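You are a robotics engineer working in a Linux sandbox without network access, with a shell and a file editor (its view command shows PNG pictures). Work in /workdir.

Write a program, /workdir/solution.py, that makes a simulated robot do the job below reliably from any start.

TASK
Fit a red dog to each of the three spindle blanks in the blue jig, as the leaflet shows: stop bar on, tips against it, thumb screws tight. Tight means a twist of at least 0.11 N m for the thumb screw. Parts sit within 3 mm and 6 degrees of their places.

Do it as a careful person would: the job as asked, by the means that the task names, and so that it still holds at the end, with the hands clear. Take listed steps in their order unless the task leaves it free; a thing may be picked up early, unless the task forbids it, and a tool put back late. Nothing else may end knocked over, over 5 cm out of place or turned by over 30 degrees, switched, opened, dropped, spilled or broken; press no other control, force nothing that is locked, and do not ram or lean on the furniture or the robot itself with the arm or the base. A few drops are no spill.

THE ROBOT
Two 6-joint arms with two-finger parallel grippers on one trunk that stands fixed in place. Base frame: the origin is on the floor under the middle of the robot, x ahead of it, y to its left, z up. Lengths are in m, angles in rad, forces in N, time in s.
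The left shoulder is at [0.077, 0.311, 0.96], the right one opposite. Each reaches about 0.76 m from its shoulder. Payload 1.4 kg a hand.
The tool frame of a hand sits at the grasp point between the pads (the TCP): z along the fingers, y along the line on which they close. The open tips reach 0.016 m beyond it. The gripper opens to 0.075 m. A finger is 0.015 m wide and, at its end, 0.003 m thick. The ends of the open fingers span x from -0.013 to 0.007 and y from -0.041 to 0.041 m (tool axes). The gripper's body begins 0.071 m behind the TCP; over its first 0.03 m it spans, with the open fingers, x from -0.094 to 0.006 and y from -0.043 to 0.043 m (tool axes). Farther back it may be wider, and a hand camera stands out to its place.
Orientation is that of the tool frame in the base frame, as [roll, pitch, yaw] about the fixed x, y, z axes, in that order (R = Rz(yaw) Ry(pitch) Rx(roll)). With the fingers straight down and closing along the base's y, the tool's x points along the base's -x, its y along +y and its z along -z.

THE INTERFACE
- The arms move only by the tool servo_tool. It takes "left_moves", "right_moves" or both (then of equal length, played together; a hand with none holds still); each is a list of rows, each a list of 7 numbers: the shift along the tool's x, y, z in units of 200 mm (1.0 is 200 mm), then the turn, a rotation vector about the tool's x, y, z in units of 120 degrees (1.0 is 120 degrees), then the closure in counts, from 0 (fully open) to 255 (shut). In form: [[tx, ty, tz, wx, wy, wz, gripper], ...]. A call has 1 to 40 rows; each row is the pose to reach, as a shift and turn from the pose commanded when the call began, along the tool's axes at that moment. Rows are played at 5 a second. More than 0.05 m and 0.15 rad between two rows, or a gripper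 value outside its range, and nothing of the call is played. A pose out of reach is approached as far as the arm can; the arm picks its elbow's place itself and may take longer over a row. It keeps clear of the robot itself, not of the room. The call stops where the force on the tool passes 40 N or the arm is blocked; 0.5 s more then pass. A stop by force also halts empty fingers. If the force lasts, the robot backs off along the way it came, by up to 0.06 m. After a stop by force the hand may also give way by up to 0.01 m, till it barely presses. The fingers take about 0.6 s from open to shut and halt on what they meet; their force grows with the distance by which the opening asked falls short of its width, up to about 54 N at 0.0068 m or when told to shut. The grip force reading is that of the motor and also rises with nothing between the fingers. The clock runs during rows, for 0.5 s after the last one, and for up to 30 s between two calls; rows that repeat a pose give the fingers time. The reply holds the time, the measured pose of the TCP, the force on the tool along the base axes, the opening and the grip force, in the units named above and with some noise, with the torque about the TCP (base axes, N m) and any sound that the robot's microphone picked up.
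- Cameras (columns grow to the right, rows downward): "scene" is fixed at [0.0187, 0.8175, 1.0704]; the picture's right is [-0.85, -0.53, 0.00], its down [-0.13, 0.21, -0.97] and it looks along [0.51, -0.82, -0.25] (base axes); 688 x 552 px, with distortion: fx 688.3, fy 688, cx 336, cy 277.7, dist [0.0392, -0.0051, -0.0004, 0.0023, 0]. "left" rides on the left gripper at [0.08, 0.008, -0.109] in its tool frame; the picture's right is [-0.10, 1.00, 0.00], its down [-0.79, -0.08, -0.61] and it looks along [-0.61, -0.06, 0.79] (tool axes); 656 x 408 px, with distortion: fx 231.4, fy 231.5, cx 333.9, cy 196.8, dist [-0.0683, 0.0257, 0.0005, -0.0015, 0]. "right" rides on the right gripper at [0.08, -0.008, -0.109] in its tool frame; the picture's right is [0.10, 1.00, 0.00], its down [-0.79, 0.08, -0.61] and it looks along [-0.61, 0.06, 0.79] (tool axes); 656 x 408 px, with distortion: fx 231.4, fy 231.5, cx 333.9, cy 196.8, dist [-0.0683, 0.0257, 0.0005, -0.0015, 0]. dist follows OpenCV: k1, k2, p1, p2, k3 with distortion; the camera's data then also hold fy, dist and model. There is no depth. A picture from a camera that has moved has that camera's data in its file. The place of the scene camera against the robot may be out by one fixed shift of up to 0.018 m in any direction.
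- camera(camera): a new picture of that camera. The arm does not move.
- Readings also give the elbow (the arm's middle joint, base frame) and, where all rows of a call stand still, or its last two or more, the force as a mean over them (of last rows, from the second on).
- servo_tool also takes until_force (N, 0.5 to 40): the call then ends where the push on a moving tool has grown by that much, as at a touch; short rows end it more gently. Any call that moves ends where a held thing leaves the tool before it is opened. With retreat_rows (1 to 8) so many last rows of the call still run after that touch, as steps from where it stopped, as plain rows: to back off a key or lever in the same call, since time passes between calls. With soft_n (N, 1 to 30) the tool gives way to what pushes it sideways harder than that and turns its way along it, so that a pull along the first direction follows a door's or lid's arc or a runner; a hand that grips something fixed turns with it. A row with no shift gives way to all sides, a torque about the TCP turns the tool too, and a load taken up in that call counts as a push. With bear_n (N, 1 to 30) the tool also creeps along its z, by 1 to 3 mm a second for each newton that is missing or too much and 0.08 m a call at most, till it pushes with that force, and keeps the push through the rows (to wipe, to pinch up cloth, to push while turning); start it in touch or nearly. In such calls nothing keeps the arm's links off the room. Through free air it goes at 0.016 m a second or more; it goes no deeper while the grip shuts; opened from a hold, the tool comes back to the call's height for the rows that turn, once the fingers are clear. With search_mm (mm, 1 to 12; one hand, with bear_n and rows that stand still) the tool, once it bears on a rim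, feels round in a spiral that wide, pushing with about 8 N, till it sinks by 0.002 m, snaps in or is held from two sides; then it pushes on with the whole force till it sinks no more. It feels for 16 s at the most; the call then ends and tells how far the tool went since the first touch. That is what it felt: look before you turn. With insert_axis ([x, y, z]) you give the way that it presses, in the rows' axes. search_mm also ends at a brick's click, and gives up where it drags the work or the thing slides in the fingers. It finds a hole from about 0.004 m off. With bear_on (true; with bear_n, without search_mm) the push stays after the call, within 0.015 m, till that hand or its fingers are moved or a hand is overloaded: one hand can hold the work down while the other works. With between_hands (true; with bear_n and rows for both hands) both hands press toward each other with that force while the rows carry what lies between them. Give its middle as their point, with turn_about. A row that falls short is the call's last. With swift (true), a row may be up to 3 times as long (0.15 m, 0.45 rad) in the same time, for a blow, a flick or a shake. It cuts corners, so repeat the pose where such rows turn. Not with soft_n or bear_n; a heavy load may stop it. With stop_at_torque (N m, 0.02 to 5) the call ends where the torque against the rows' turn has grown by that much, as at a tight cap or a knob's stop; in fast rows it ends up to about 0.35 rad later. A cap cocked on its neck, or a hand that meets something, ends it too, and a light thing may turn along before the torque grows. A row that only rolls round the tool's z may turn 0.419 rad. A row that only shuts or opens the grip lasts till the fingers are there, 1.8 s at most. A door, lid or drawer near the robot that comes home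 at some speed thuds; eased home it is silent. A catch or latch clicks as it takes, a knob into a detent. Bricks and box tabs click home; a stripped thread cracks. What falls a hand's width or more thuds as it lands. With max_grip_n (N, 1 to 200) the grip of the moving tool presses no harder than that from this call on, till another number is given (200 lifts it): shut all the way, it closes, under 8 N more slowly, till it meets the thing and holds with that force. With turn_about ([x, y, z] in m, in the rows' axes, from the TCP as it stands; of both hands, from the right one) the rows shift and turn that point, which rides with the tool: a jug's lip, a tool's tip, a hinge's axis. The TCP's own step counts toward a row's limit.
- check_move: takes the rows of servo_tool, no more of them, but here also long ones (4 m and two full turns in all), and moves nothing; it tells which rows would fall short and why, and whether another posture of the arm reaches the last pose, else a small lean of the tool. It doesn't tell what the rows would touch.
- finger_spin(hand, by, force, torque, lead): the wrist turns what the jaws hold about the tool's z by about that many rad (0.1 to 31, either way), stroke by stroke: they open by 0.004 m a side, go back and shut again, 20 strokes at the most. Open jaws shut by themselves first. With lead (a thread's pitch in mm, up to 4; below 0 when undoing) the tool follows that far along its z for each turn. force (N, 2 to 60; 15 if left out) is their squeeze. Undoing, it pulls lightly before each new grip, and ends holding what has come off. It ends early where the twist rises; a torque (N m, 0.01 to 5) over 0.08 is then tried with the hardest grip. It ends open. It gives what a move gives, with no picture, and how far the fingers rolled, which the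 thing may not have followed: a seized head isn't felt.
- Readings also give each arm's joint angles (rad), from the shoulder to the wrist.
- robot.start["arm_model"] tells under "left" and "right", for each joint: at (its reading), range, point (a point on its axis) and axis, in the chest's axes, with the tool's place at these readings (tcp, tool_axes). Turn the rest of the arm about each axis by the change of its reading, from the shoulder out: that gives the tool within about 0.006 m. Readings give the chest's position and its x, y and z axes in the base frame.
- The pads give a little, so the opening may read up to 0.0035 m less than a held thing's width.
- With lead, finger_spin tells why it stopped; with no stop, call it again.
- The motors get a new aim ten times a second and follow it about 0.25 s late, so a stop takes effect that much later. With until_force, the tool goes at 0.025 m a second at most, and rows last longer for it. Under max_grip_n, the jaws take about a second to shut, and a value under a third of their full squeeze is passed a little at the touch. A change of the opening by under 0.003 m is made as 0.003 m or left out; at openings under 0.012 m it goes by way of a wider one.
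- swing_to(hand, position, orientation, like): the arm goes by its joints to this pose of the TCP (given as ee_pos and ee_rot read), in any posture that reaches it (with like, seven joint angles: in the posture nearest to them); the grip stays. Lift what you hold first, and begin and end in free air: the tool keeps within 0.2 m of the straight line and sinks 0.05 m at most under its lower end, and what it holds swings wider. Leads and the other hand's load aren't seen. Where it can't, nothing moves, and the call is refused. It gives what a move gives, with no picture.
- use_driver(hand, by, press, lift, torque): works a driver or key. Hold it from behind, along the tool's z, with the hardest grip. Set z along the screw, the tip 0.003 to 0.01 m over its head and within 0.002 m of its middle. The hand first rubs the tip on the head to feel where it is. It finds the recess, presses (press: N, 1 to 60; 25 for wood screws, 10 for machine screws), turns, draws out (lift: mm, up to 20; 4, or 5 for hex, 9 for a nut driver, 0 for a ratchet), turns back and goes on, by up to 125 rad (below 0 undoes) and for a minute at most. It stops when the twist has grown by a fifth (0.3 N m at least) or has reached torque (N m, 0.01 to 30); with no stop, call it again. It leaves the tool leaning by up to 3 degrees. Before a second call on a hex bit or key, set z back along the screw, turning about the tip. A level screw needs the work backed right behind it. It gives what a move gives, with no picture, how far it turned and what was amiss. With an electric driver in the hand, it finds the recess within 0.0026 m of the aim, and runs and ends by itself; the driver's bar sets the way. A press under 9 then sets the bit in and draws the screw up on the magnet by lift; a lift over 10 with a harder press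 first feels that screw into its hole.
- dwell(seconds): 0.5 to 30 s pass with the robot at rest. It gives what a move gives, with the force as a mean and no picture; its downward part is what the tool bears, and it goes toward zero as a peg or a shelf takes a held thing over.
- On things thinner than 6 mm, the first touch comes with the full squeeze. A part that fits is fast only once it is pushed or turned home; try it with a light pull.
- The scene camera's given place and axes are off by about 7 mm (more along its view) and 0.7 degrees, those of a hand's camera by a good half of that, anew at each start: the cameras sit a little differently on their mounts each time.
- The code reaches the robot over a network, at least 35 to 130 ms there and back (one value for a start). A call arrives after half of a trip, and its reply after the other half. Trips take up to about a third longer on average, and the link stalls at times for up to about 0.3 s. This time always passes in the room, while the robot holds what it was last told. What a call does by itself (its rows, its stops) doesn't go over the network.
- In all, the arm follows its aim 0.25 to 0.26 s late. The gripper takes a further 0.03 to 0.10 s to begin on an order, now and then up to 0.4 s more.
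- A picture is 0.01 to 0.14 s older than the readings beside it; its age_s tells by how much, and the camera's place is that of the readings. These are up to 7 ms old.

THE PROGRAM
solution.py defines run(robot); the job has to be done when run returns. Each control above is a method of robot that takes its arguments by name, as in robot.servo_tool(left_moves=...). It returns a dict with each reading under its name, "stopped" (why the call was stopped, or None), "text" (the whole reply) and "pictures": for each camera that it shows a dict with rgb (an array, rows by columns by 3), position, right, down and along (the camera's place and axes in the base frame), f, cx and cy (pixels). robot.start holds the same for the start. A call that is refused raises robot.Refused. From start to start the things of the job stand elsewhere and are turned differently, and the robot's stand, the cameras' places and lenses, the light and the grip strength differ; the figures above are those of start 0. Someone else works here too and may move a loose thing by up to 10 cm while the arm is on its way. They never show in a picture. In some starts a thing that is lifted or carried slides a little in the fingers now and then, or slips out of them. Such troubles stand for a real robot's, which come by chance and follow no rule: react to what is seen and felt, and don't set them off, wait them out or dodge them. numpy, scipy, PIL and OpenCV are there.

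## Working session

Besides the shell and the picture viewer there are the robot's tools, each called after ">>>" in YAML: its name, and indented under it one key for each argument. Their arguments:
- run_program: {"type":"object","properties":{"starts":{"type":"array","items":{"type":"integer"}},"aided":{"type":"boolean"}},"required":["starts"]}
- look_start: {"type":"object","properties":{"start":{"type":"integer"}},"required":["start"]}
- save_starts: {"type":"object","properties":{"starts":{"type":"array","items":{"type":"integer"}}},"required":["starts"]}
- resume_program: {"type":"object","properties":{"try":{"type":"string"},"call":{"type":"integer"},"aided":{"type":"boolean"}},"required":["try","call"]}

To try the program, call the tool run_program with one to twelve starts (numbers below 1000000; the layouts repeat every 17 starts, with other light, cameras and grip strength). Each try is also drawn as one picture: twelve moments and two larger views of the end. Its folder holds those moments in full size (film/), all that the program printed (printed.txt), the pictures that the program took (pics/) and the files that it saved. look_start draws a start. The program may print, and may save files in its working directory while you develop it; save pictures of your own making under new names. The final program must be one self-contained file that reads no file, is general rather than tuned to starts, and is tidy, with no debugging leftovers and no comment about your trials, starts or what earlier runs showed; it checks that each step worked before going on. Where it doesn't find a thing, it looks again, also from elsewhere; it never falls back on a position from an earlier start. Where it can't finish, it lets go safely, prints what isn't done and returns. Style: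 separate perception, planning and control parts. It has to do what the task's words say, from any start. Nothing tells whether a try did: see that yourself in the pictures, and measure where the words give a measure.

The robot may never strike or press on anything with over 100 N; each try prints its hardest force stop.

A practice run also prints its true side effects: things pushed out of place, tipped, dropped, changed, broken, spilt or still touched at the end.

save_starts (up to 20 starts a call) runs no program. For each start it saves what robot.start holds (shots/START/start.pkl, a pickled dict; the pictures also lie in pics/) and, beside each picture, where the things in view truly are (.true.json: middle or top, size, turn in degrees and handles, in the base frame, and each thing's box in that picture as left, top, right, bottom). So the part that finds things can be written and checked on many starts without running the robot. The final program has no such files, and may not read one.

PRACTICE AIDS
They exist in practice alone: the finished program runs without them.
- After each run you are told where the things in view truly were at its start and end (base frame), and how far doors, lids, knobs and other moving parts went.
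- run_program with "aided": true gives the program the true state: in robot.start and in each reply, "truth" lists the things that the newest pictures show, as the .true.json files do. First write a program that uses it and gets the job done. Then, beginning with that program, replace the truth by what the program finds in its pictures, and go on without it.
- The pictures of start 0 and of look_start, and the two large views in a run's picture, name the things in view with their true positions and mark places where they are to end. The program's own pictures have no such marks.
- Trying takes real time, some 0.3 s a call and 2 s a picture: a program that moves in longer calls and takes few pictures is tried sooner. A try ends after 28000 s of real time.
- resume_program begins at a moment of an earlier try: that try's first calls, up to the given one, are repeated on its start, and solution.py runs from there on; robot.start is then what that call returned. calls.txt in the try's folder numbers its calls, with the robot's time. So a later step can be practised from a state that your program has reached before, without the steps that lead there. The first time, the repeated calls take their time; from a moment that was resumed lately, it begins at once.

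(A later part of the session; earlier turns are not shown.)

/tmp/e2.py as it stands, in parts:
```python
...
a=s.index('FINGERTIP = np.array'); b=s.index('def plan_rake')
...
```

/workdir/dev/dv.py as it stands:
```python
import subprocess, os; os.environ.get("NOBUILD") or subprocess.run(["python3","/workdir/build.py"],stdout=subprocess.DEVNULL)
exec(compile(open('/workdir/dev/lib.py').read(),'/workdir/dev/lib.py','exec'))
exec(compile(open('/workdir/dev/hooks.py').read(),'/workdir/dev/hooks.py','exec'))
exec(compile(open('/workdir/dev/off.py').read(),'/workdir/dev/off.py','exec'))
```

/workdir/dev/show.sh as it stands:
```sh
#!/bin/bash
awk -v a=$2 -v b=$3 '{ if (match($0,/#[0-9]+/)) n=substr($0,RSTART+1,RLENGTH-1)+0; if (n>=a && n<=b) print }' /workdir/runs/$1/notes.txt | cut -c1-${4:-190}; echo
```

```bash
cd /workdir && cat src/50_paths.py src/60_control.py; dev/show.sh 044_start63 470 1000 | cut -c1-200 | head -150
```

```text
# ======================================================================================
# Planning: clearance, routes and viewpoints
# ======================================================================================

WIDE_OPEN = 0.075
JOINT_MARGIN = 0.1  # kept from the ends of the joints' ranges
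ARMS_APART = 0.07  # kept between the arms, on top of any margin


def resample(chain, waypoints, stride, swing):
    """Joint angles along waypoints, in even steps of at most a stride and a swing of the tool."""
    waypoints = np.array(waypoints)
    fine = np.concatenate([np.linspace(a, b, int(np.abs(b - a).max() / 0.1) + 1, endpoint=False)
                           for a, b in zip(waypoints, waypoints[1:])] + [waypoints[-1:]])
    poses = chain.tool(fine)
    twists = twist_between(poses[:-1], poses[1:])
    effort = np.r_[0, np.cumsum(np.maximum(norm(twists[:, 3:], axis=1) / stride,
                                           norm(twists[:, :3], axis=1) / swing) + 1e-9)]
    marks = np.linspace(0, effort[-1], int(np.ceil(effort[-1])) + 1)
    return np.array([np.interp(marks, effort, column) for column in fine.T]).T


def straight(start, end):
    """Poses along a straight line from one pose to another."""
    twist = twist_between(start, end)
    count = int(max(norm(twist[3:]) / 0.004, norm(twist[:3]) / 0.04)) + 2
    return np.array([nudge(start, twist * share) for share in np.linspace(0, 1, count)])


def rest_joints(chain):
    """The posture in which an arm waits, clear of the work."""
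    return chain.joints(shift([0.26, 0.44 * chain.sign, 1.0]) @ FINGERS_DOWN)


class Mover:
    """An arm as the planner sees it: with its opening and its load, among obstacles."""

    def __init__(self, chain, gap, obstacles, other_arm, load=None):
        self.chain, self.obstacles, self.other_arm = chain, obstacles, other_arm
        self.things = hand_things(np.eye(4), gap) + ([load] if load else [])
        self.points = skin_of(self.things)

    def room(self, joints, limit):
        """The clearance of hand, load and forearm in a posture, up to a limit."""
        _, elbow, wrist, _, tool = self.chain.links(joints)
        links = skin_of([Thing('forearm', elbow), Thing('wrist', wrist)])
        points = np.r_[carry(tool, self.points), links]
        return min(distances(points, self.obstacles, limit).min(),
                   distances(points, self.other_arm, limit + ARMS_APART).min() - ARMS_APART)

    def rough_rooms(self, tools, limit):
        """An upper bound of the room at many tool poses, by a few points of the hand."""
        few = self.points[ConvexHull(self.points).vertices[::4]]
        points = carry_all(tools, few).reshape(-1, 3)
        rooms = np.minimum(distances(points, self.obstacles, limit),
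                           distances(points, self.other_arm, limit + ARMS_APART) - ARMS_APART)
        return rooms.reshape(len(tools), -1).min(1)

    def is_clear(self, waypoints, margin):
        """Whether a path keeps a margin, or else the room that its nearer end has."""
        path = resample(self.chain, waypoints, 0.012, 0.08)
        places = self.chain.tool(path)[:, :3, 3]
        ends = [(places[k], self.room(path[k], margin)) for k in (0, -1)]
        for joints, place in zip(path[1:-1], places[1:-1]):
            needed = min(room - MM + 0.3 * norm(place - end) for end, room in ends)
            if self.room(joints, margin) < min(needed, margin - MM):
                return False
        return True

    def exits(self, joints):
        """Postures by which to leave a posture or come to it: ever higher ones, then roomy ones."""
        lifts = np.clip(joints + np.outer((0, 0.06, 0.12, 0.2, 0.3, 0.45), (0, -1, 0, 1, 0, 0)),
                        JOINT_LOW + JOINT_MARGIN, JOINT_HIGH - JOINT_MARGIN)
        upward = shift(0.05 * grid((-1, 0, 1), (-1, 0, 1), [1]))
        steps = self.chain.joints(upward @ self.chain.tool(joints))
        steps = sorted(steps[self.chain.room(steps) > 0], key=lambda step: -self.room(step, 0.06))
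        return [*lifts, *steps[:2]]

    def route(self, start, end):
        """Joint waypoints of a clear path, raised or drawn in as far as it takes."""
        pairs = sorted(itertools.product(enumerate(self.exits(start)), enumerate(self.exits(end))),
                       key=lambda pair: pair[0][0] + pair[1][0])
        first, last = (np.r_[joints[0], rest_joints(self.chain)[1:]] for joints in (start, end))
        options = [[start, out, back, end] for (_, out), (_, back) in pairs]
        options += [[start, out, *middle, back, end] for (j, out), (k, back) in pairs if j == k
                    for middle in ([first], [last], [first, last])]
        for margin in (0.022, 0.012):
            for waypoints in options:
                if self.is_clear(waypoints, margin):
                    return waypoints
        raise Setback('no clear path')


def viewpoints(mover, mount, here, probes, reach, eyes=(), margin=0.03):
    """Joint angles, best first, from which a hand camera sees some points well.

    reach is the range of distances. The view is to differ from those of some other eyes.
    A long thing is best seen broadside, and only the angle around it counts.
    """
    random, count = np.random.default_rng(len(eyes)), 40000
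    target = probes.mean(0)
    tilt, bearing = random.uniform(0, 65 * DEG, count), random.uniform(-np.pi, np.pi, count)
    tools = (turn(Z, bearing) @ turn(Y, tilt) @ turn(Z, random.uniform(-np.pi, np.pi, count))
             @ FINGERS_DOWN)
    aside, above = random.uniform(-0.7, 0.7, count), random.uniform(0.05, 0.6, count)
    sight = np.einsum('nij,nj->ni', (tools @ mount)[:, :3, :3],
                      unit(np.c_[aside, -above, np.ones(count)]))
    distance = random.uniform(*reach, count)
    tools[:, :3, 3] = target - sight * distance[:, None] - (tools @ mount)[:, :3, 3]
    cameras, joints = tools @ mount, mover.chain.joints(tools)
    cost = 12 * distance + 0.3 * np.abs(joints - here).max(1) + 0.3 * tilt
    cost += np.abs(aside) * 0.7 + np.abs(above - 0.4) + 0.7 * sight[:, 2]
    _, extents, axes = np.linalg.svd(probes - target)
    if extents[0] > 3 * extents[1]:
        cost, axes = cost + 1.5 * (sight @ axes[0]) ** 2, axes[1:]
    for eye in eyes:
        apart = angle_between(-sight @ axes.T, axes @ (eye - target))
        cost += 3 * np.exp(-(apart / (45 * DEG)) ** 2)
    usable = np.nonzero((mover.chain.room(joints) > JOINT_MARGIN) & (sight[:, 2] < -0.35)
                        & (tools[:, 2, 3] > TABLE_TOP + margin + 0.02))[0]
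    usable, rated = usable[mover.rough_rooms(tools[usable], margin) >= margin], []
    fittings = [thing for thing in mover.obstacles if thing.kind in FITTINGS]
    cost[usable] += 2 * ~unhidden(target, cameras[usable, :3, 3], fittings)
    for k in usable[np.argsort(cost[usable])][:1000]:
        tool, eye = tools[k], cameras[k, :3, 3]
        if mover.room(joints[k], margin) >= margin:
            own = [thing.at(tool @ thing.pose) for thing in mover.things if thing.kind != 'camera']
            local = carry(inv(cameras[k]), probes)
            seen = (np.abs(local[:, :2]) < local[:, 2:] * [1.25, 0.78]).all(1)
            seen &= unhidden(eye, probes, own + mover.obstacles + mover.other_arm)
            rated.append((cost[k] + 5 * (1 - seen.mean()), k))
            if len(rated) == 200 or (len(rated) > 5 and min(rated)[0] < cost[k]):
                break
    return [joints[k] for _, k in sorted(rated)[:6]]
# ======================================================================================
# Control: one arm
# ======================================================================================

# For each joint: its play, how far it trails its aim while it turns, and its stiffness (N m/rad).
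BACKLASH = np.array([2.0, 1.2, 0.6, 0.4, 1.0, 0.5]) / 1000
JOINT_LAG = np.array([2.0, 12.5, 7.0, 6.5, 5.5, 3.7]) / 1000 + BACKLASH
JOINT_STIFFNESS = np.array([80, 80, 80, 10, 10, 10])
ROW_LIMIT, ROW_STRIDE, ROW_SWING = 40, 0.046, 0.138
WEIGHTS = {'bar': 1.3, 'dog': 0.6, 'blank': 0.65, 'screw': 0.35}  # in N


class Link:
    """The robot and its newest readings."""

    def __init__(self, robot):
        self.robot, self.reply = robot, robot.start

    def order(self, control, **arguments):
        try:
            self.reply = getattr(self.robot, control)(**arguments)
        except self.robot.Refused as refusal:
            raise Setback('the robot refused: %s' % refusal) from None


class Arm:
    """Moves one arm along true joint angles, making up for its offsets and its friction.

    aim holds the joint angles last commanded, and senses the ways in which the joints last turned.
    trim is the local correction that a picture gave; load is the held part, in the tool frame.
    """

    def __init__(self, link, side):
        self.link, self.side = link, side
        picture = link.reply['pictures'][side]
        given_mount = inv(read_pose(link.reply, side)) @ picture_pose(picture)
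        self.calibration = Calibration(side, given_mount)
        self.ideal, self.balance = self.calibration.ideal, white_balance(picture)
        self.senses = np.zeros(6)
        self.aim, self.opening, self.adrift = self.readings, WIDE_OPEN, True
        self.trim = np.eye(4)
        self.load = None

    def reading(self, name):
        return np.asarray(self.link.reply[self.side + '_' + name], float)

    @property
    def chain(self):
        return self.calibration.chain.moved(self.trim)

    @property
    def readings(self):
        """The motors' angles less the backlash, in the senses in which they last turned."""
        return self.ideal.joints(read_pose(self.link.reply, self.side)) - BACKLASH * self.senses

    @property
    def joints(self):
        """The true joint angles, as far as the calibration tells."""
        readings = self.readings
        return readings + self.calibration.errors(readings)

    @property
    def pose(self):
        return self.chain.tool(self.joints)

    @property
    def gap(self):
        return float(self.reading('finger_gap'))

    @property
    def is_empty(self):
        return self.gap < 1.5 * MM

    def held(self):
        """The load, where it is now."""
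        return self.load.at(self.pose @ self.load.pose)

    def things(self):
        return arm_things(self.chain, self.joints, self.gap)

    def readings_at(self, joints):
        """What the motors would read at some true joint angles."""
        return joints - self.calibration.errors(joints - self.chain.offsets)

    def trim_by(self, shot):
        """Takes a registered picture's word for where the hand is."""
        joints = shot.readings + self.calibration.errors(shot.readings)
        reckoned = self.calibration.chain.tool(joints) @ self.calibration.finger_mount
        self.trim = shot.pose @ inv(reckoned)

    def resume_control(self):
        """Aims the arm at where it is, so that its aim is known again."""
        pose = read_pose(self.link.reply, self.side)
        self.aim, self.adrift = self.ideal.joints(pose), True
        with contextlib.suppress(Setback):
            self.link.order('swing_to', hand=self.side, position=pose[:3, 3].tolist(),
                            orientation=self.reading('ee_rot').tolist())
            self.adrift = bool(self.link.reply['stopped'])

    def rows_to(self, aims):
        """The rows of servo_tool that lead from the present aim through some others."""
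        moves = twist_between(np.eye(4), inv(self.ideal.tool(self.aim)) @ self.ideal.tool(aims))
        closure = round(255 * (1 - float(self.opening) / WIDE_OPEN))
        return [[*(move[3:] / 0.2).tolist(), *(move[:3] / (120 * DEG)).tolist(), closure]
                for move in moves]

    def play(self, aims, **options):
        """Sends joint aims, one to a row; gives the reason if they were not all played."""
        steps = np.concatenate([resample(self.ideal, pair, ROW_STRIDE, ROW_SWING)[1:]
                                for pair in zip([self.aim, *aims], aims)])
        for first in range(0, len(steps), ROW_LIMIT):
            batch = steps[first:first + ROW_LIMIT]
            self.link.order('servo_tool', **{self.side + '_moves': self.rows_to(batch)}, **options)
            self.aim, reply = batch[-1], self.link.reply
            if reply['stopped'] or 'out of reach' in reply['text']:
                self.resume_control()
                return reply['stopped'] or 'out of reach'
        return None

    def force_lead(self, joints, force=0.0, lever=np.zeros(3)):
        """How far the aim must lead the soft joints to bear the load and push at a lever's end."""
        force = np.ones(3) * force
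        wrench = np.concatenate([np.cross(lever, force), force], -1)
        wrench[..., 5] += WEIGHTS[self.load.kind] if self.load else 0.0
        return (self.chain.jacobian(joints) @ wrench[..., None])[..., 0] / JOINT_STIFFNESS

    def leading(self, path, force):
        """Aims that lead the joints along a path, which begins where they are, against friction."""
        wanted = self.readings_at(path)
        pushes = self.force_lead(path, force)
        lead = np.clip(self.aim - wanted[0] - pushes[0], -JOINT_LAG, JOINT_LAG)
        anchor, aims = wanted[0], []
        for joints, push in zip(wanted[1:], pushes[1:]):
            moving = np.abs(joints - anchor) > 0.0005
            self.senses = np.where(moving, np.sign(joints - anchor), self.senses)
            lead = np.where(moving, self.senses * JOINT_LAG, lead)
            anchor = np.where(moving, joints, anchor)
            aims.append(anchor + lead + push)
        return aims

    def obey(self, aims):
        """Plays joint aims, and makes sure that the arm was not stopped and still has its load."""
        reason = self.play(aims)
        if reason:
            raise Setback('the %s arm was stopped (%s)' % (self.side, reason))
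        if self.load and self.is_empty:
            raise Setback('the %s has slipped out of the hand' % self.load.kind)

    def follow(self, *legs, stride=0.035, force=0.0):
        """Goes through lists of joint waypoints, and comes to rest after each."""
        if self.adrift:
            self.resume_control()
        path, swing = [self.joints], min(12 * stride, 0.12)
        for waypoints in legs:
            path += [*resample(self.chain, [path[-1], *waypoints], stride, swing)[1:]]
            path += path[-1:]
        self.obey(self.leading(np.array(path), force))

    def joints_for(self, poses):
        joints = self.chain.joints(poses)
        if self.chain.room(np.atleast_2d(joints)).min() < -0.1:
            raise Setback('out of the %s arm\'s reach' % self.side)
        return joints

    def glide(self, *poses, stride=0.006, force=0.0):
        """Goes from tool pose to tool pose in straight lines, pushing with a force."""
        legs = [self.joints_for(straight(*ends)[1:]) for ends in zip((self.pose, *poses), poses)]
        self.follow(*legs, stride=stride, force=force)

    def settle(self, pose):
        """Goes to a tool pose in free air, and again while friction leaves the hand off it."""
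        for _ in range(6):
            self.glide(pose)
            self.relax()
            if norm((self.pose - pose)[:3, 3]) < 1.5 * MM:
                return

    def relax(self):
        """Stops pushing."""
        self.play([self.readings + self.force_lead(self.joints)] * 2)

    def push(self, forces, point):
        """Pushes from where the hand is with each of some forces in turn, at a point."""
        bearing = self.force_lead(self.joints)
        leads = self.force_lead(self.joints, np.array(forces), point - self.pose[:3, 3]) - bearing
        aims = self.readings + bearing + leads + JOINT_LAG * np.tanh(leads / JOINT_LAG)
        self.senses = np.where(np.abs(leads[-1]) > JOINT_LAG, np.sign(leads[-1]), self.senses)
        self.obey(aims)

    def picture(self, bystanders):
        """A shot of the hand's camera, placed by the readings."""
        picture = self.link.robot.camera(camera=self.side)['pictures'][self.side]
        readings = self.ideal.joints(picture_pose(picture) @ inv(self.calibration.given_mount))
        readings -= BACKLASH * self.senses
        shot = Shot(picture, self.balance, self.side, readings, self.gap, bystanders)
        self.calibration.place(shot)
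        shot.pose = self.trim @ shot.pose
        return shot

    def set_opening(self, opening, force=None):
        """Opens or shuts the jaws; a force limits their squeeze from now on."""
        self.opening = min(opening, WIDE_OPEN)
        rows = 3 + int(abs(opening - self.gap) / 0.025)
        self.play([self.aim] * rows, **({'max_grip_n': force} if force else {}))
#474 tip miss [3.06 0.14 0.5 ] [-0.86  0.51  0.  ] (0.42 0.92 1.32 0.04 1.01 -0.51)
#482 tip miss [ 2.82 -0.5   0.43] [-0.86  0.51  0.  ] (0.42 0.91 1.35 0.02 1.02 -0.51)
#490 tip miss [ 1.42 -0.34 -5.6 ] [-0.99 -0.16  0.  ] (0.45 0.92 1.31 0.11 1.1 -0.55)
#496 confirm screw True rot [ 1.39  0.08 -0.  ] mm [-0.01 -0.16 -0.07]
#502 pushed rot [-0.91  0.52 -0.39] mm [-0.99  2.62 -0.21] [-2.  -1.7 -0.5]
#510 short -0.00125
#510 strokes right 10.37 17
#518 stroke 8 17 0.0214 (0.03) [ 0.2 -1.2  1.1]
#522 depth 7.138
#524 stroke 8 17 0.0214 (0.02) [-2.3 -1.7 -0.5]
#528 depth 7.802
#530 stroke 8 17 0.0212 (0.01) [-1.3 -2.2  1.7]
#534 depth 7.821
#536 stroke 8 17 0.0214 (0.06) [-2.1 -3.3  0.6]
#540 depth 8.032
#542 stroke 8 17 0.0214 (0.03) [-1.4 -2.2  0.6]
#546 depth 8.321
#548 stroke 8 17 0.0212 (0.06) [-1.8 -2.6  1.5]
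#552 depth 8.443
#554 stroke 8 17 0.0212 (0.01) [-2.  -2.2  1.9]
#558 depth 8.804
#560 stroke 8 17 0.0209 (0.02) [-2.  -2.5  0.7]
#564 depth 9.179
#566 stroke 8 17 0.0212 (0.04) [-1.  -2.   1.4]
#570 depth 9.566
#572 stroke 8 17 0.0214 (0.03) [-2.  -2.2 -0.6]
#576 depth 9.642
#578 stroke 8 17 0.0212 (0.04) [-1.7 -2.3  1.1]
#582 depth 10.21
#584 stroke 8 17 0.0212 (0.03) [-1.6 -1.4  1.3]
#588 depth 10.13
#590 stroke 8 17 0.0214 (0.05) [-0.7 -2.2  0.8]
#594 depth 10.92
#596 stroke 8 17 0.0212 (0.06) [-2.6 -1.8  0.7]
#600 depth 11
#602 stroke 8 17 0.0214 (0.06) [-1.8 -2.2  1.6]
#606 depth 11.29
#608 stroke 8 17 0.0212 (0.06) [-1.8 -1.   1.9]
#612 depth 11.4
#614 stroke 8 17 0.0214 (0.03) [-2.3 -1.3  1.2]
#618 depth 11.62
#620 stroke 8 17 0.0214 (0.02) [-1.1 -3.1  1. ]
#624 depth 12.02
#626 stroke 8 17 0.0212 (0.04) [-1.8 -1.9  1.9]
#630 depth 11.99
#632 stroke 8 17 0.0212 (0.04) [-1.7 -2.   1.6]
#636 depth 13.95
#638 stroke 8 17 0.0212 (0.04) [-3.6 -2.6  2.5]
#642 depth 12.78
#644 stroke 8 17 0.0214 (0.01) [-1.4 -1.3  1.3]
#648 depth 12.98
#650 stroke 8 17 0.0214 (0.12) [-0.9 -2.1 -0.3]
#654 depth 13.22
#659 stroke 27 17 0.0207 (0.13 0.19) [ 0.5 -0.7  1.9]
#663 depth 13.43
#666 stroke 36 9 0.0207 (0.21 0.26) [ 0.7 -0.6  2.5]
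#670 depth 13.4
checkpoint 671 far_thumb_screw clock 1253.8 cpu 216
#679 adopt screw 0.7976 331 [393.2 418.  754.1] rpy [ 10.6  68.6 103.9]
#679 plan left 0.3031 True [-3.1  0.   3.9] rpy [180.  36. 180.] (-0.65 1.01 1.52 0.96 1.1 0.86)
#696 approach rot [-0.31 -0.17  0.46] mm [-0.28  1.31  2.44]
#697 gap 0.0207 0.022 rot [-0.31 -0.17  0.46] mm [-0.18  1.22  2.33]
#699 hold ((0.95 97) (0.89 95) (0.94 96) (0.72 132)) rot [-0.22 -0.2   0.16] mm [-1.35  0.36 -0.81]
#710 tip miss [4.32 1.45 1.12] [-0.83  0.55  0.  ] (0.51 0.83 1.33 0.34 1.21 -0.54)
#718 tip miss [-1.06  0.76 -6.46] [-0.83  0.55  0.  ] (0.52 0.83 1.36 0.32 1.22 -0.52)
#724 confirm screw True rot [ 1.49 -0.36  0.  ] mm [ 0.11 -0.95 -0.28]
#730 pushed rot [-1.44  0.37 -0.34] mm [-1.15  2.1   0.13] [-1.9 -2.6  0.7]
#738 short -0.0005
#738 strokes right 14.2 21
#746 stroke 8 21 0.0214 (0.07) [-0.4 -2.1  0. ]
#750 depth 7.161
#752 stroke 8 21 0.0212 (0.04) [-2.7 -2.8  1.1]
#756 depth 7.504
#758 stroke 8 21 0.0214 (0.01) [-1.9 -1.3  0.7]
#762 depth 7.879
#764 stroke 8 21 0.0212 (0.04) [-1.5 -2.3  2.4]
#768 depth 8.297
#770 stroke 8 21 0.0214 (0.06) [-1.  -1.8  1.8]
#774 depth 8.441
#776 stroke 8 21 0.0212 (0.06) [-1.2 -3.3  0.4]
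#780 depth 8.988
#782 stroke 8 21 0.0214 (0.02) [-2.6 -3.1  2.1]
#786 depth 9.377
#788 stroke 8 21 0.0214 (0) [-0.9 -1.9  1.6]
#792 depth 9.346
#794 stroke 8 21 0.0212 (0.04) [-1.  -0.6  0.6]
#798 depth 9.832
#800 stroke 8 21 0.0212 (0.01) [-1.5 -2.6  2.2]
#804 depth 10.3
#806 stroke 8 21 0.0214 (0.05) [-2.1 -1.9  1.6]
#810 depth 10.71
#812 stroke 8 21 0.0214 (0.03) [-0.7 -1.8  1.2]
#816 depth 11.1
#818 stroke 8 21 0.0214 (0.07) [ 0.6 -1.   0.8]
#822 depth 11.11
#824 stroke 8 21 0.0214 (0.03) [-1.2 -0.9  0.9]
#828 depth 11.6
#830 stroke 8 21 0.0214 (0.05) [-0.9 -2.3  1.7]
#834 depth 11.73
#836 stroke 8 21 0.0214 (0.02) [-1.6 -1.6  1.3]
#840 depth 12.12
#842 stroke 8 21 0.0214 (0.04) [-2.3 -2.1  0.6]
#846 depth 12.53
#848 stroke 8 21 0.0214 (0) [-1.8 -1.4  1. ]
#852 depth 12.94
#854 stroke 8 21 0.0214 (0.09) [-0.7 -1.   0.1]
#858 depth 13.09
#860 stroke 8 21 0.0214 (0.11) [-1.  -1.5  0.2]
#864 depth 13.11
#870 stroke 27 21 0.0209 (0.13 0.16) [-1.8 -0.7  1.5]
#874 depth 12.87
#877 stroke 36 9 0.0207 (0.24 0.27) [3.3 0.9 2.3]
#881 depth 12.9
checkpoint 882 middle_thumb_screw clock 1686.9 cpu 242
#890 adopt screw 0.6115 363 [413.4 127.2 750.5] rpy [-36.1  89.7 166. ]
#890 plan left 2.357 True [10.5  0.   3.9] rpy [180. -60. 180.] (0.56 0.61 2.03 0.19 1.97 0.88)
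#907 approach rot [ 0.13  0.1  -0.21] mm [-1.1  -0.97 -1.04]
#908 gap 0.0207 0.022 rot [ 0.13  0.1  -0.21] mm [-1.2  -1.07 -1.04]
#910 hold ((0.81 54) (0.95 19) (0.77 53) (0.66 56)) rot [-0.48  0.89 -0.8 ] mm [ 1.25 -0.1   0.  ]
#921 tip miss [-2.21 -0.36 -5.6 ] [-0.8  0.6  0. ] (0.99 1.07 1.35 0.51 2.65 -1.72)
#927 confirm screw True rot [1.3  1.08 0.  ] mm [ 0.08  0.53 -0.51]
#933 pushed rot [-0.94  0.29 -0.09] mm [-0.77  2.4   0.61] [-1.2 -2.1  0.8]
#941 short -0.00025
#941 strokes right 19.71 25
#949 stroke 8 25 0.0214 (0.02) [-0.7 -0.7  0.6]
#953 depth 7.834
#955 stroke 8 25 0.0214 (0.09) [-1.3 -2.5  1.4]
#959 depth 8.203
#961 stroke 8 25 0.0214 (0.01) [-1.5 -1.8  0.7]
#965 depth 8.595
#967 stroke 8 25 0.0214 (0.04) [-0.7 -1.5  0.3]
#971 depth 8.945
#973 stroke 8 25 0.0214 (0.06) [-1.4 -1.7  1.1]
#977 depth 9.372
#979 stroke 8 25 0.0214 (0) [-0.7 -0.7  0.5]
#983 depth 9.725
#985 stroke 8 25 0.0214 (0.03) [-2.4 -1.7  0.3]
#989 depth 10.2
#991 stroke 8 25 0.0214 (0.03) [-0.9 -0.4  1.3]
#995 depth 10.54
#997 stroke 8 25 0.0214 (0.01) [-1.6 -1.5  0.6]
```

```bash
cd /workdir && cat dev/near.py; ls runs/044_start63 | head -50; ls runs/044_start63/pics | wc -l; sed -n 495,530p runs/044_start63/calls.txt | cut -c1-160; cat /tmp/b1.py
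```

```text
"""near.py RUN CALL [before] [after]: montage of the pictures around a call"""
import sys,glob,os,cv2,numpy as np
run,call=sys.argv[1],int(sys.argv[2]); b=int(sys.argv[3]) if len(sys.argv)>3 else 4; a=int(sys.argv[4]) if len(sys.argv)>4 else 2
cams=[int(l.split()[0]) for l in open('runs/%s/calls.txt'%run) if l.split()[-1]=='camera']
fs=sorted((f for f in glob.glob('runs/%s/pics/*.png'%run) if not os.path.basename(f).startswith('000')),key=lambda f:int(os.path.basename(f).split('_')[0]))
k=sum(c<=call for c in cams); ims=[]
for c,f in list(zip(cams,fs))[max(k-b,0):k+a]:
    i=(255*(cv2.imread(f)/255.)**.75).astype('uint8'); cv2.putText(i,'call %d %s'%(c,os.path.basename(f)),(5,20),0,0.6,(0,255,255),2); ims.append(i)
if len(ims)%2: ims.append(0*ims[0])
cv2.imwrite('/tmp/a.png',np.vstack([np.hstack(ims[i:i+2]) for i in range(0,len(ims),2)])); print(len(cams),len(fs))
calls.txt
ck_1068_near_thumb_screw.pkl
ck_1069_end.pkl
ck_108_stop_bar.pkl
ck_145_far_dog.pkl
ck_188_middle_dog.pkl
ck_223_near_dog.pkl
ck_279_far_blank.pkl
ck_326_middle_blank.pkl
ck_373_near_blank.pkl
ck_381_setback.pkl
ck_64_finding_the_things.pkl
ck_671_far_thumb_screw.pkl
ck_882_middle_thumb_screw.pkl
film
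film.png
moves.txt
notes.txt
pics
printed.txt
recognise_064_0.pkl
recognise_064_1.pkl
recognise_064_2.pkl
recognise_064_3.pkl
recognise_064_4.pkl
recognise_064_5.pkl
recognise_064_6.pkl
recognise_071_7.pkl
recognise_116_8.pkl
recognise_153_9.pkl
recognise_196_10.pkl
recognise_231_11.pkl
recognise_286_12.pkl
recognise_333_13.pkl
recognise_381_14.pkl
recognise_381_15.pkl
recognise_391_16.pkl
recognise_422_17.pkl
recognise_436_18.pkl
recognise_443_19.pkl
recognise_679_20.pkl
recognise_890_21.pkl
solution.py
tr_074.jpg
tr_074.pkl
tr_076.jpg
tr_076.pkl
tr_098.jpg
tr_098.pkl
tr_1001.jpg
492
495 896.7 s camera
496 896.8 s camera
497 902.0 s servo_tool
498 907.2 s servo_tool
499 909.2 s servo_tool
500 909.3 s camera
501 911.5 s servo_tool
502 914.8 s servo_tool
503 918.0 s servo_tool
504 920.0 s servo_tool
505 923.3 s servo_tool
506 924.0 s servo_tool
507 924.1 s camera
508 929.2 s servo_tool
509 930.0 s servo_tool
510 930.1 s camera
511 933.5 s servo_tool
512 939.9 s servo_tool
513 940.1 s camera
514 941.9 s servo_tool
515 942.0 s camera
516 943.5 s servo_tool
517 945.7 s servo_tool
518 949.3 s servo_tool
519 950.3 s servo_tool
520 951.7 s servo_tool
521 955.5 s servo_tool
522 955.5 s camera
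523 957.8 s servo_tool
524 961.6 s servo_tool
525 962.6 s servo_tool
526 964.0 s servo_tool
527 967.8 s servo_tool
528 967.8 s camera
529 970.4 s servo_tool
530 974.0 s servo_tool
exec(open('/workdir/dev/dv.py').read())
import glob
Scene.note=lambda *a:None
run=sys.argv[1]; lo=int(sys.argv[2]) if len(sys.argv)>2 else 0
for f in sorted(glob.glob('runs/%s/tr_*.pkl'%run),key=lambda f:int(f.split('_')[-1][:-4])):
    n=int(f.split('_')[-1][:-4])
    if n<lo: continue
    sc,shots,part,a,k=undump(f)
    if part.kind!='screw': continue
    jig=sc.one('jig'); out=[]
    for slot in SLOT_X:
        home=blank_pose(jig,slot,0); b=min(sc.all('blank'),key=lambda t:norm(t.middle-home[:3,3]))
        fit=align(shots,[b.at(home)],[np.diag(1/np.r_[[.3*DEG]*3,.3*MM,5*MM,.3*MM]**2)],sc.others(b)+([] if part in sc.things else [part]),(4,3,2,2),[FIXED]*len(shots))
        sl=np.arange(-4,8,.25)*MM; r=rate_guesses(shots,b.at(home),np.outer(sl,home[:3,2]),sc.others(b),1)
        out.append('%5.1f (%5.1f sd %.1f)'%(sl[r.argmax()]*1e3,(fit.poses[-1]-home)[:3,3]@home[:3,2]*1e3,np.sqrt(inv(fit.weights[-1])[4,4])*1e3))
    print(n,len(shots),'depth %.1f'%((jig.pose[2,3]+(BORE_HEIGHT+DOG_TOP-SCREW_TIP)*MM-part.pose[2,3])*1e3),'x %.0f'%(part.pose[0,3]*1e3),*out)
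```

```bash
cd /workdir && cat src/40_scene.py
```

```text
# ======================================================================================
# Perception: the things on the table
# ======================================================================================

@dataclass(eq=False)
class Kind:
    """What to expect of a kind of thing.

    The attitudes are the ways in which it usually lies, and the period is the turn after which
    it looks the same. It shows at least an area of its colour, and a fit of it has a least
    quality and a least support, which is a number of edge points.
    """
    count: int
    colour: str
    attitudes: tuple = (np.eye(4),)
    period: float = 360 * DEG
    area: float = 0.0
    least: float = 0.45
    support: int = 50


@dataclass
class Measure:
    """A part's pose by some pictures, with the quality and the support of that fit."""
    kind: Kind
    pose: np.ndarray
    quality: float
    support: float

    @property
    def merit(self):
        """The quality, marked down where few edge points bear it out."""
        return self.quality * self.support / (self.support + 0.6 * self.kind.support)

    @property
    def convincing(self):
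        return (self.quality >= self.kind.least and self.support >= self.kind.support
                and in_work_area(self.pose[:3, 3]))


FITTINGS = {'jig': Kind(1, 'blue', area=0.004), 'leaflet': Kind(1, 'white', area=0.01),
            'dog board': Kind(1, 'wood', area=0.006), 'blank board': Kind(1, 'wood', area=0.006)}
PARTS = {'bar': Kind(1, 'yellow', (np.eye(4), turn(Y, 90 * DEG)), 180 * DEG, 4e-4, 0.68),
         'dog': Kind(3, 'red', (np.eye(4), turn(Y, 90 * DEG), turn(X, DOG_ON_EDGE)),
                     360 * DEG, 8e-5, 0.52),
         'screw': Kind(3, 'yellow', tuple(turn(Y, np.array([0, 45, 70, 93, 180]) * DEG)),
                       360 * DEG, 8e-5),
         'blank': Kind(3, 'steel', (turn(Y, 90 * DEG),), 360 * DEG, 3e-4, 0.54, 175)}
BOARDS, LONG, ROUND = ('dog board', 'blank board'), ('bar', 'blank'), ('blank', 'screw')
CLEAR = 0.78  # the quality of a fit that leaves no doubt
SETTLED = stiffness(np.array([0.02, 0.02, 0.3]) * DEG, np.array([1, 1, 0.02]) * MM)
STRAYING_CAMERA = stiffness(0.6 * DEG, 3 * MM)
ON_TABLE = stiffness(np.array([0.02, 0.02, 10]) * DEG, np.array([15, 15, 0.02]) * MM)


def on_level(shot, pixel, height):
    """Where a pixel's ray comes down to a height."""
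    ray = shot.ray(pixel)
    return shot.eye + ray * (height - shot.eye[2]) / min(ray[2], -1e-3)


def in_work_area(point):
    return bool(np.all((point > WORKTOP.shape.low)[:2] & (point < WORKTOP.shape.high)[:2]))


def best_few(guesses, count, distance, angle):
    """The best rated of (rating, pose) pairs, leaving out those that are nearly alike."""
    kept = []
    for _, pose in sorted(guesses, key=lambda guess: -guess[0]):
        twists = [twist_between(pose, other) for other in kept]
        if all(norm(t[:3]) > angle or norm(t[3:]) > distance for t in twists):
            kept.append(pose)
            if len(kept) == count:
                break
    return kept


def try_poses(shots, kind, poses, offsets, scenery, slack):
    """Rates each pose at the best of some offsets."""
    guesses = []
    for pose in poses:
        ratings = rate_guesses(shots, Thing(kind, pose), offsets, scenery, slack)
        guesses.append((ratings.max(), shift(offsets[ratings.argmax()]) @ pose))
    return guesses


def slid(offsets, thing, slides):
    """Each of some offsets with each of some slides along a thing's length."""
    return (slides[:, None, None] * thing.lengthwise + offsets).reshape(-1, 3)


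def likeliest(fits, expected):
    """The best of some fits of a part; one that lies off the expected pose has to match better."""
    def merit(fit):
        jump = twist_between(expected, fit.poses[-1])
        doubt = min(15 * norm(jump[3:]) + 0.4 * norm(jump[:3]), 0.16)
        return fit.match[0] * fit.support[0] / (fit.support[0] + 6) - doubt

    return max(fits, key=merit)


def unrest(part, scenery):
    """How far a part is sunk into the fittings, or half as far as either end of it is afloat."""
    skin, in_hole = skin_of([part]), part.kind not in LONG and part.pose[2, 2] > 0.9
    fittings = [thing for thing in scenery if thing.kind in FITTINGS and not in_hole]
    gaps = distances(skin, scenery + [FURNITURE], 0.02)
    along = (skin - part.middle) @ (part.lengthwise * [1, 1, 0])
    afloat = max(gaps[along < 0.012].min(), gaps[along > -0.012].min())
    return max(-distances(skin, fittings + [FURNITURE], 0.0).min(), afloat / 2)


def blank_pose(jig, slot, short):
    """The pose of a blank whose tip is some mm short of the bar."""
    middle = np.array([slot, PIN_Y - 8 - BLANK_LENGTH / 2 - short, BLANK_HEIGHT]) * MM
    return jig.pose @ shift(middle) @ turn(X, 90 * DEG)


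def free_notches(things, jigs=()):
    """Poses of blanks in the notches of their board, and of some jigs, where none is known."""
    places = [board.pose @ shift(np.array([0, y, RACK_HEIGHT]) * MM) @ turn(Y, 90 * DEG)
              for board in things if board.kind == 'blank board' for y in RACK_Y]
    places += [blank_pose(jig, slot, 20) for jig in jigs for slot in SLOT_X]
    taken = [thing.middle for thing in things if thing.kind == 'blank']
    return [place for place in places if all(norm(spot - place[:3, 3]) > 0.03 for spot in taken)]


class Scene:
    """All that is known to be on the table; a held part is not among it."""

    def __init__(self):
        self.things = []

    def all(self, *kinds):
        return [thing for thing in self.things if thing.kind in kinds]

    def one(self, kind):
        return next(iter(self.all(kind)), None)

    def loose(self, kind):
        return [part for part in self.all(kind) if not part.seated]

    def others(self, *things):
        return [thing for thing in self.things if thing not in things]

    def blobs(self, shot, kind, height):
        """Area and middle pixel of the patches of a kind's colour that nothing known explains."""
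        mask = (shot.traces(kind.colour, self.things) == 1).astype(np.uint8)
        mask = cv2.morphologyEx(mask, cv2.MORPH_CLOSE, np.ones((3, 3)))
        _, _, boxes, middles = cv2.connectedComponentsWithStats(mask)
        found = []
        for count, pixel in zip(boxes[1:, cv2.CC_STAT_AREA], middles[1:]):
            if count > 25:
                point = on_level(shot, pixel, height)
                depth = (point - shot.eye) @ shot.pose[:3, 2]
                area = count * (depth / shot.lens[0, 0]) ** 2
                near = kind in FITTINGS.values() or norm(point - shot.eye) < 0.48
                if near and in_work_area(point) and area > kind.area:
                    found.append((count, pixel))
        return found

    def close_in(self, shot, name, pose, scenery):
        """Fits the jig or a board to one picture, from within a centimetre.

        Gives the quality of the fit, the pose on the table and the pose as the camera sees it.
        """
        near = np.arange(-12, 13, 2) * MM
        _, pose = max(try_poses([shot], name, pose @ turn(Z, np.arange(-6, 7, 2) * DEG),
                                grid(near, near, [0]), scenery, 2), key=lambda guess: guess[0])
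        fit = align([shot], [Thing(name, pose)], [ON_TABLE], scenery, (8, 6, 4, 3, 2, 2),
                    [10 * ROUGH_CAMERA])
        enough = fit.support[0] / (fit.support[0] + 0.05 * len(SHAPES[name].points))
        seen = inv(fit.poses[0]) @ fit.poses[1]
        colours = colour_match([shot], Thing(name, shot.pose @ seen), scenery)
        return fit.match[0] * enough * min(1.0, 0.5 + min(colours.values())), pose, seen

    def find_fittings(self, names, shot):
        """Looks for the jig, or for the boards, in each near patch of their colour."""
        if all(self.one(name) for name in names):
            return
        height, wide = TABLE_TOP + 0.02, np.arange(-90, 91, 9) * MM
        for _, pixel in sorted(self.blobs(shot, FITTINGS[names[0]], height),
                               key=lambda blob: -blob[0])[:3]:
            anchor = np.r_[on_level(shot, pixel, height)[:2], TABLE_TOP]
            if all(self.one(name) for name in names) or norm(anchor - shot.eye) > 0.5:
                continue
            rated = []
            for name in names:
                looks = 'full ' + name if name in BOARDS else name
                poses = (shift(anchor) @ turn(Z, np.arange(0, 360, 8) * DEG)
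                         @ shift(-SHAPES[name].middle * [1, 1, 0]))
                coarse = try_poses([shot], looks, poses, grid(wide, wide, [0]), self.things, 5)
                poses = best_few(coarse, 5, 1.0, 20 * DEG)
                rated += [(*self.close_in(shot, looks, pose, self.things)[:2], name)
                          for pose in poses + [pose @ turn(Z, np.pi) for pose in poses[:2]]]
            rated.sort(key=lambda entry: -entry[0])
            quality, pose, name = rated[0]
            runner_up = max(rival for rival, other, kind in rated
                            if kind != name or other[:3, 0] @ pose[:3, 0] < 0.9)
            self.note('fitting', name, quality, [(round(runner_up,2),)])
            if quality > max(0.62, runner_up + 0.06) and not self.one(name):
                self.things.append(Thing(name, pose))

    def find_leaflet(self, shots):
        """Looks for the white sheet that stands behind the work."""
        behind = grid((0.75, 0.85), np.arange(-0.4, 0.41, 0.1), TABLE_TOP + np.array([0, 0.1, 0.2]))
        views = sorted(shots, key=lambda shot: -shot.cells(shot.pixels(behind))[2].sum())[:9]
        poses = shift([0.75, 0, TABLE_TOP]) @ turn(Z, np.arange(-35, 36, 5) * DEG)
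        offsets = grid(np.arange(-150, 151, 8), np.arange(-400, 401, 12), [0]) * MM
        guesses = try_poses(views, 'leaflet', poses, offsets, self.things, 5)
        fits = [align(views, [Thing('leaflet', pose)], [ON_TABLE], self.things, (12, 9, 7, 5, 4, 3))
                for pose in best_few(guesses, 4, 0.03, 2 * DEG)]
        fit = max(fits, key=lambda fit: fit.match[0])
        self.note('leaflet', fit.match, fit.support, len(views))
        if fit.match[0] > 0.55:
            self.things.append(Thing('leaflet', fit.poses[-1]))

    def sight(self, shot, fitting, spread):
        """A fitting's pose as one picture shows it, for the calibration; None if unclear."""
        scenery = self.others(fitting)
        wide = np.linspace(-spread, spread, 2 * round(spread / 0.006) + 1)
        poses = fitting.pose @ turn(Z, np.array([-5, 0, 5]) * DEG)
        guesses = try_poses([shot], fitting.kind, poses, grid(wide, wide, [0]), scenery, 4)
        quality, _, seen = max((self.close_in(shot, fitting.kind, pose, scenery)
                                for pose in best_few(guesses, 2, 0.012, 1)), key=lambda e: e[0])
        self.note('sight', shot.side, fitting.kind, round(quality, 2))
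        if quality < 0.58:
            return None
        fit = align([shot], [fitting.at(shot.pose @ seen)], [FIXED], (), (3, 2), [ROUGH_CAMERA])
        seen = inv(fit.poses[0]) @ shot.pose @ seen
        return Sighting(shot.readings, fitting, seen, fit.weights[0])

    def register(self, shots):
        """Corrects the camera poses by the jig and the boards; a missing board is sought anew."""
        marks = self.all('jig', *BOARDS)
        fit = align(shots, marks, [FIXED if m.kind == 'jig' else SETTLED for m in marks],
                    self.others(*marks))
        gone = [mark for mark, match, support in zip(marks, fit.match, fit.support)
                if mark.kind != 'jig' and match < 0.35 and support > 0.4 * len(mark.shape.points)]
        if gone:
            self.things = self.others(*gone)
        else:
            for shot, pose, weight in zip(shots, fit.poses, fit.weights):
                shot.pose, shot.weight = pose, weight
            for mark, pose, match in zip(marks, fit.poses[len(shots):], fit.match):
                if mark.kind in BOARDS and match > 0.6:
                    mark.pose = pose
        for shot in shots:
            self.find_fittings(BOARDS, shot)

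    def measure(self, shots, part, weight=FREE, reaches=(5, 3, 2, 2)):
        """Fits a part, and rates the fit by its edges, its colour and how the part would rest."""
        scenery, colour = self.others(part), PARTS[part.kind].colour
        fit = align(shots, [part], [weight], scenery, reaches)
        part = part.at(fit.poses[-1])
        traces = np.full(10, UNTOLD)
        for shot in shots:
            points = painted_points(shot, part, scenery + shot.bystanders)[colour]
            near = cv2.dilate(shot.traces(colour, scenery), np.ones((3, 3)))
            traces = np.r_[traces, shot.sample(near, points)]
        share = np.average(traces, weights=np.where(traces == UNTOLD, 0.25, 1))
        quality = fit.match[0] * min(1.0, share / 0.75)
        quality *= np.interp(unrest(part, scenery) / MM, (2.5, 7), (1, 0.6))
        return Measure(PARTS[part.kind], part.pose, quality, fit.support[0])

    def shows(self, shot, part):
        """Whether enough of a part is in view to track it."""
        return len(outline(shot, shot.pose, part, self.others(part))[0]) > 50

    def locate(self, shot, scenery=()):
        """Corrects a camera's pose by the jig, what is seated on it and the boards."""
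        seated = [part for part in self.all('bar', 'dog', 'blank') if part.seated]
        marks = self.all('jig', *BOARDS) + seated
        scenery, start = self.others(*marks) + list(scenery), shot.pose
        weights = [SETTLED if mark.kind in BOARDS else FIXED for mark in marks]

        def fit_from(pose):
            shot.pose = pose
            fit = align([shot], marks, weights, scenery, (6, 4, 3, 2, 2), [STRAYING_CAMERA])
            jump = norm((fit.poses[0] - start)[:3, 3])
            return fit.match @ fit.support / (fit.support.sum() + 25) - 10 * jump, fit

        fits = [fit_from(start)]
        if fits[0][0] < 0.7 and fits[0][1].support.sum() > 80:
            offsets = grid(*[np.arange(-10, 11, 2) * MM] * 3)
            ratings = sum(rate_guesses([shot], mark, offsets, self.others(mark), 2)
                          for mark in marks[:3])
            fits += map(fit_from, best_few(zip(ratings, shift(-offsets) @ start), 3, 0.005, 1))
        match, fit = max(fits, key=lambda entry: entry[0])
        self.note('locate', shot.side, [m for m, _ in fits], fit.support, twist_between(start, fit.poses[0]))
        if match > 0.5:
            shot.pose, shot.weight = fit.poses[0], fit.weights[0]
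        else:
            shot.pose, shot.weight = start, STRAYING_CAMERA

    def track(self, shots, part, weight, others=()):
        """Fits a part from where it is expected, or from other poses; tells whether it is seen."""
        scenery = self.others(part)
        fits = [align(shots, [part], [weight], scenery, (3, 3, 2, 2))]
        if fits[0].match[0] < 0.85:
            near = np.arange(-6, 7, 1.5) * MM
            slides = [-48, -36, -24, -12, 12, 24, 36, 48] if part.kind in LONG else []
            poses = [part.pose, *others, *shift(np.outer(slides, part.lengthwise) * MM) @ part.pose]
            guesses = try_poses(shots, part.kind, poses, grid(near, near, near), scenery, 1)
            fits += [align(shots, [part.at(pose)], [weight], scenery, (3, 3, 2, 2))
                     for pose in best_few(guesses, 4, 0.002, 3 * DEG)]
        fit = likeliest(fits, part.pose)
        self.note('track', part.kind, [(f.match[0].round(2), f.support[0]) for f in fits], twist_between(part.pose, fit.poses[-1]))
        if fit.match[0] < 0.5 or fit.support[0] < 20:
            return False
        part.pose = fit.poses[-1]
        for shot, pose in zip(shots, fit.poses):
            shot.pose = pose
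        return True

    def gauge_along(self, shots, part, pose, slides):
        """Moves a part to the likeliest of some slides along a pose's z, and gives that slide."""
        for shot in shots:
            self.locate(shot)
        offsets = np.outer(slides, pose[:3, 2])
        slide = slides[rate_guesses(shots, part.at(pose), offsets, self.others(part), 1).argmax()]
        part.pose = pose @ shift(slide * Z)
        return slide

    def spot(self, shot, pixel, shots, colour):
        """The point on a pixel's ray that has a colour in all pictures that show it."""
        points = np.array([on_level(shot, pixel, TABLE_TOP + h) for h in np.arange(4, 110, 2) * MM])
        free = np.min([t.shape.distances(carry(inv(t.pose), points), 0.05)
                       for t in self.all(*FITTINGS) + [FURNITURE]], axis=0)
        votes = np.where(unhidden(shot.eye, points, self.all(*FITTINGS)) & (free > 2 * MM), 0, -9.0)
        votes -= np.abs(free - 11 * MM) / 0.05
        for other in shots:
            row, column, inside = other.cells(other.pixels(points))
            density = cv2.GaussianBlur(other.colour(colour).astype(np.float32), (0, 0), 4)
            seen = inside & unhidden(other.eye, points, self.all(*FITTINGS))
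            votes += np.where(seen, density[row, column], 0.3)
        return points[votes.argmax()]

    def resting_guesses(self, name, anchor, shots):
        """Poses near a point in the attitudes in which a kind of part usually lies."""
        kind, guesses = PARTS[name], []
        near, wide = np.arange(-4, 5, 2) * MM, np.arange(-8, 9, 2) * MM
        yaw_step, travel, slack = (6 * DEG, 48, 3) if name in LONG else (15 * DEG, 12, 1)
        slides = np.arange(-travel, travel + 1, 4) * MM
        for attitude in kind.attitudes:
            upright_screw = name == 'screw' and abs(attitude[2, 2]) > 0.99
            yaws = [0.0] if upright_screw else np.arange(0, kind.period, yaw_step)
            for pose in shift(anchor) @ turn(Z, yaws) @ attitude:
                offsets = (grid(wide, wide, wide[1:-1]) if name == 'screw'
                           else slid(grid(near, near, near[::2]), Thing(name, pose), slides))
                guesses += try_poses(shots, name, [pose], offsets, self.things, slack)
        return best_few(guesses, 5, 0.01, 25 * DEG)

    def tumbled_guesses(self, name, anchor, shots):
        """Poses of any attitude near a point, bred to cover a part's traces in all pictures."""
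        random, shape, colour = np.random.default_rng(0), SHAPES[name], PARTS[name].colour
        points, owners = SKINS[name]
        points = random.choice(points[np.array(shape.colours)[owners] == colour], 32)
        maps = [cv2.GaussianBlur(shot.traces(colour, self.things), (0, 0), 1) for shot in shots]

        def cover(spots):
            above = spots[..., 2] > TABLE_TOP - 3 * MM
            return above * sum(shot.sample(traces, spots) for shot, traces in zip(shots, maps))

        def fittest(broods, count):
            ratings = np.array([cover(carry_all(brood, points)).mean(1) for brood in broods])
            best = np.arange(len(broods))[:, None], np.argsort(-ratings)[:, :count]
            return ratings[best].ravel(), broods[best].reshape(-1, 4, 4)

        extent = np.minimum(shape.size + 0.01, (1, 1, 0.05))
        seeds = anchor + random.uniform(-1, 1, (100000, 3)) * extent
        seeds = seeds[np.argsort(-cover(seeds))[:3000]]
        seeds = seeds[np.argsort(distances(seeds, self.things, 0.0) < -MM, kind='stable')[:400]]
        spins = Rotation.from_quat(random.normal(size=(40000, 4))).as_rotvec().reshape(10, 4000, 3)
        ratings, poses = fittest(shift(random.choice(seeds, (10, 4000))) @ turn(spins)
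                                 @ shift(-random.choice(points, (10, 4000))), 12)
        strides = np.clip((shape.high - shape.low) / 0.03, 1, 3)
        for spread in np.array([6, 5, 4, 3, 2, 1.5, 1]) * MM:
            sizes = np.linspace(0, spread, 50)[:, None]
            steps, spins = random.normal(size=(2, len(poses), 50, 3)) * sizes
            broods = poses[:, None] @ shift(steps * strides) @ turn(spins / shape.size)
            ratings, poses = fittest(broods, 1)
        if name in ROUND:
            axes, middles = poses[:, :3, 2], poses[:, :3, 3]
            poses = shift(middles) @ turn(Z, heading(axes)) @ turn(Y, angle_between(axes, Z))
        return best_few(zip(ratings, poses), 12, 0.008, 20 * DEG)

    def varied_guesses(self, name, pose, shots):
        """The likeliest poses among some that are a little turned from a pose, or end for end."""
        near = np.array([-2, 0, 2]) * MM
        steps = np.array([-1, 0, 1]) * min(0.005 / SHAPES[name].size, 14 * DEG)
        turns = turn(grid(steps, steps, [0] if name in ROUND else steps * 2))
        if name == 'blank':
            turns = np.r_[turns, turn(X, [np.pi])]
        slides = np.arange(-12, 13, 3) * MM if name in LONG else np.zeros(1)
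        offsets = slid(grid(near, near, near), Thing(name, pose), slides)
        guesses = try_poses(shots, name, pose @ turns, offsets, self.things, 1)
        return best_few(guesses, 4, 0.002, 2 * DEG)

    def best_fit(self, name, poses, shots, rivals=()):
        """The best of the fits that start from some poses, and of some rival fits."""
        fits = [self.measure(shots, Thing(name, pose), reaches=(7, 5, 3, 2, 2)) for pose in poses]
        return max([*rivals, *fits], key=lambda fit: fit.merit)

    def recognise(self, name, anchor, shots, expected=()):
        """The best fit of a part near a point; ever wider guesses are tried while it is unclear."""
        fit = self.best_fit(name, [*expected, *self.resting_guesses(name, anchor, shots)], shots)
        if fit.quality < CLEAR and name != 'screw':
            fit = self.best_fit(name, self.tumbled_guesses(name, anchor, shots), shots, [fit])
        for _ in range(3):
            if 0.3 < fit.quality < CLEAR:
                last = fit
                fit = self.best_fit(name, self.varied_guesses(name, fit.pose, shots), shots, [fit])
                if fit.merit < last.merit + 0.01:
                    break
        return fit

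    def adopt(self, name, fit):
        """Takes a part in if its fit is good enough, and gives it."""
        self.note('adopt', name, fit.quality, fit.support, pstr(fit.pose))
        if not fit.convincing:
            return None
        self.things.append(Thing(name, fit.pose))
        return self.things[-1]

    def find_parts(self, name, shots, wanted):
        """Looks for parts of a kind until the scene has the wanted number."""
        kind, tried = PARTS[name], []
        for _ in range(6):
            if len(self.all(name)) >= wanted:
                return
            blobs = sorted(((count, shot, pixel) for shot in shots
                            for count, pixel in self.blobs(shot, kind, TABLE_TOP + 0.02)),
                           key=lambda blob: -blob[0])
            anchors = (self.spot(shot, pixel, shots, kind.colour) for _, shot, pixel in blobs)
            anchor = next((a for a in anchors if all(norm(a - b) > 0.012 for b in tried)), None)
            if anchor is None:
                return
            tried.append(anchor)
            self.adopt(name, self.recognise(name, anchor, self.best_views(anchor, shots)))

    def best_views(self, point, shots, count=3):
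        """The nearest shots that show a point."""
        showing = [shot for shot in shots if shot.cells(shot.pixels(point))[2]
                   and unhidden(shot.eye, point[None] + 5 * MM * Z, self.all(*FITTINGS))[0]]
        return sorted(showing or shots, key=lambda shot: norm(shot.eye - point))[:count]

    def find_racked_blanks(self, shots, wanted):
        """Looks for blanks, either way round, in the notches of their board and of the jig."""
        for place in free_notches(self.things, self.all('jig')):
            if len(self.all('blank')) < wanted:
                views = self.best_views(place[:3, 3], shots)
                slides = np.arange(-30, 31, 2)[:, None] * MM * place[:3, 2]
                guesses = try_poses(views, 'blank', [place, place @ turn(X, np.pi)], slides,
                                    self.things, 1)
                self.adopt('blank', self.best_fit('blank', [pose for _, pose in guesses], views))

    def update(self, shots, wanted):
        """Brings the scene up to date with new pictures; wanted tells the parts not in a hand."""
        self.register(shots)
        for part in self.all(*PARTS):
            views = [shot for shot in shots if norm(shot.eye - part.middle) < 0.32]
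            if views and not part.seated:
                fit = self.measure(views, part)
                if fit.support > 80 and fit.quality < 0.35:
                    self.things.remove(part)
                elif fit.support > 80 and fit.quality > 0.5 and len(views) > 1:
                    part.pose = fit.pose
        self.find_racked_blanks(shots, wanted['blank'])
        for name in PARTS:
            self.find_parts(name, shots, wanted[name])
```

```bash
cd /workdir && cat > /tmp/m.py <<'E'
import sys,glob,os,cv2,numpy as np
run=sys.argv[1]; want=[int(a) for a in sys.argv[2:]]
cams=[int(l.split()[0]) for l in open('runs/%s/calls.txt'%run) if l.split()[-1]=='camera']
fs=sorted((f for f in glob.glob('runs/%s/pics/*.png'%run) if not os.path.basename(f).startswith('000')),key=lambda f:int(os.path.basename(f).split('_')[0]))
ims=[]
for c,f in zip(cams,fs):
    if c in want:
        i=(255*(cv2.imread(f)/255.)**.75).astype('uint8'); cv2.putText(i,'call %d %s'%(c,os.path.basename(f)),(5,20),0,0.6,(0,255,255),2); ims.append(i)
if len(ims)%2: ims.append(0*ims[0])
cv2.imwrite('/tmp/a.png',np.vstack([np.hstack(ims[i:i+2]) for i in range(0,len(ims),2)]))
E
grep camera runs/044_start63/calls.txt | awk '{printf "%s ",$1}'; python3 /tmp/m.py 044_start63 507 510 735 738 938 941
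```

```text
5 9 13 16 19 22 25 28 31 37 41 45 48 51 54 57 60 63 68 71 74 76 91 97 98 101 102 107 108 113 116 119 121 128 134 135 138 139 144 145 150 153 156 158 163 169 170 173 174 177 178 181 182 187 188 193 196 199 201 206 212 213 216 217 222 223 228 231 234 236 251 257 258 264 265 269 276 279 283 286 289 291 298 304 305 311 312 316 323 326 330 333 336 338 345 351 352 358 359 363 370 373 378 381 388 391 394 396 403 412 415 419 422 426 429 433 436 440 443 446 448 463 469 470 473 474 477 478 481 482 485 486 489 490 495 496 500 507 510 513 515 522 528 534 540 546 552 558 564 570 576 582 588 594 600 606 612 618 624 630 636 642 648 654 663 670 676 679 682 684 699 705 706 709 710 713 714 717 718 723 724 728 735 738 741 743 750 756 762 768 774 780 786 792 798 804 810 816 822 828 834 840 846 852 858 864 874 881 887 890 893 895 910 916 917 920 921 926 927 931 938 941 944 946 953 959 965 971 977 983 989 995 1001 1007 1013 1019 1025 1031 1037 1043 1049 1060 1067 
```

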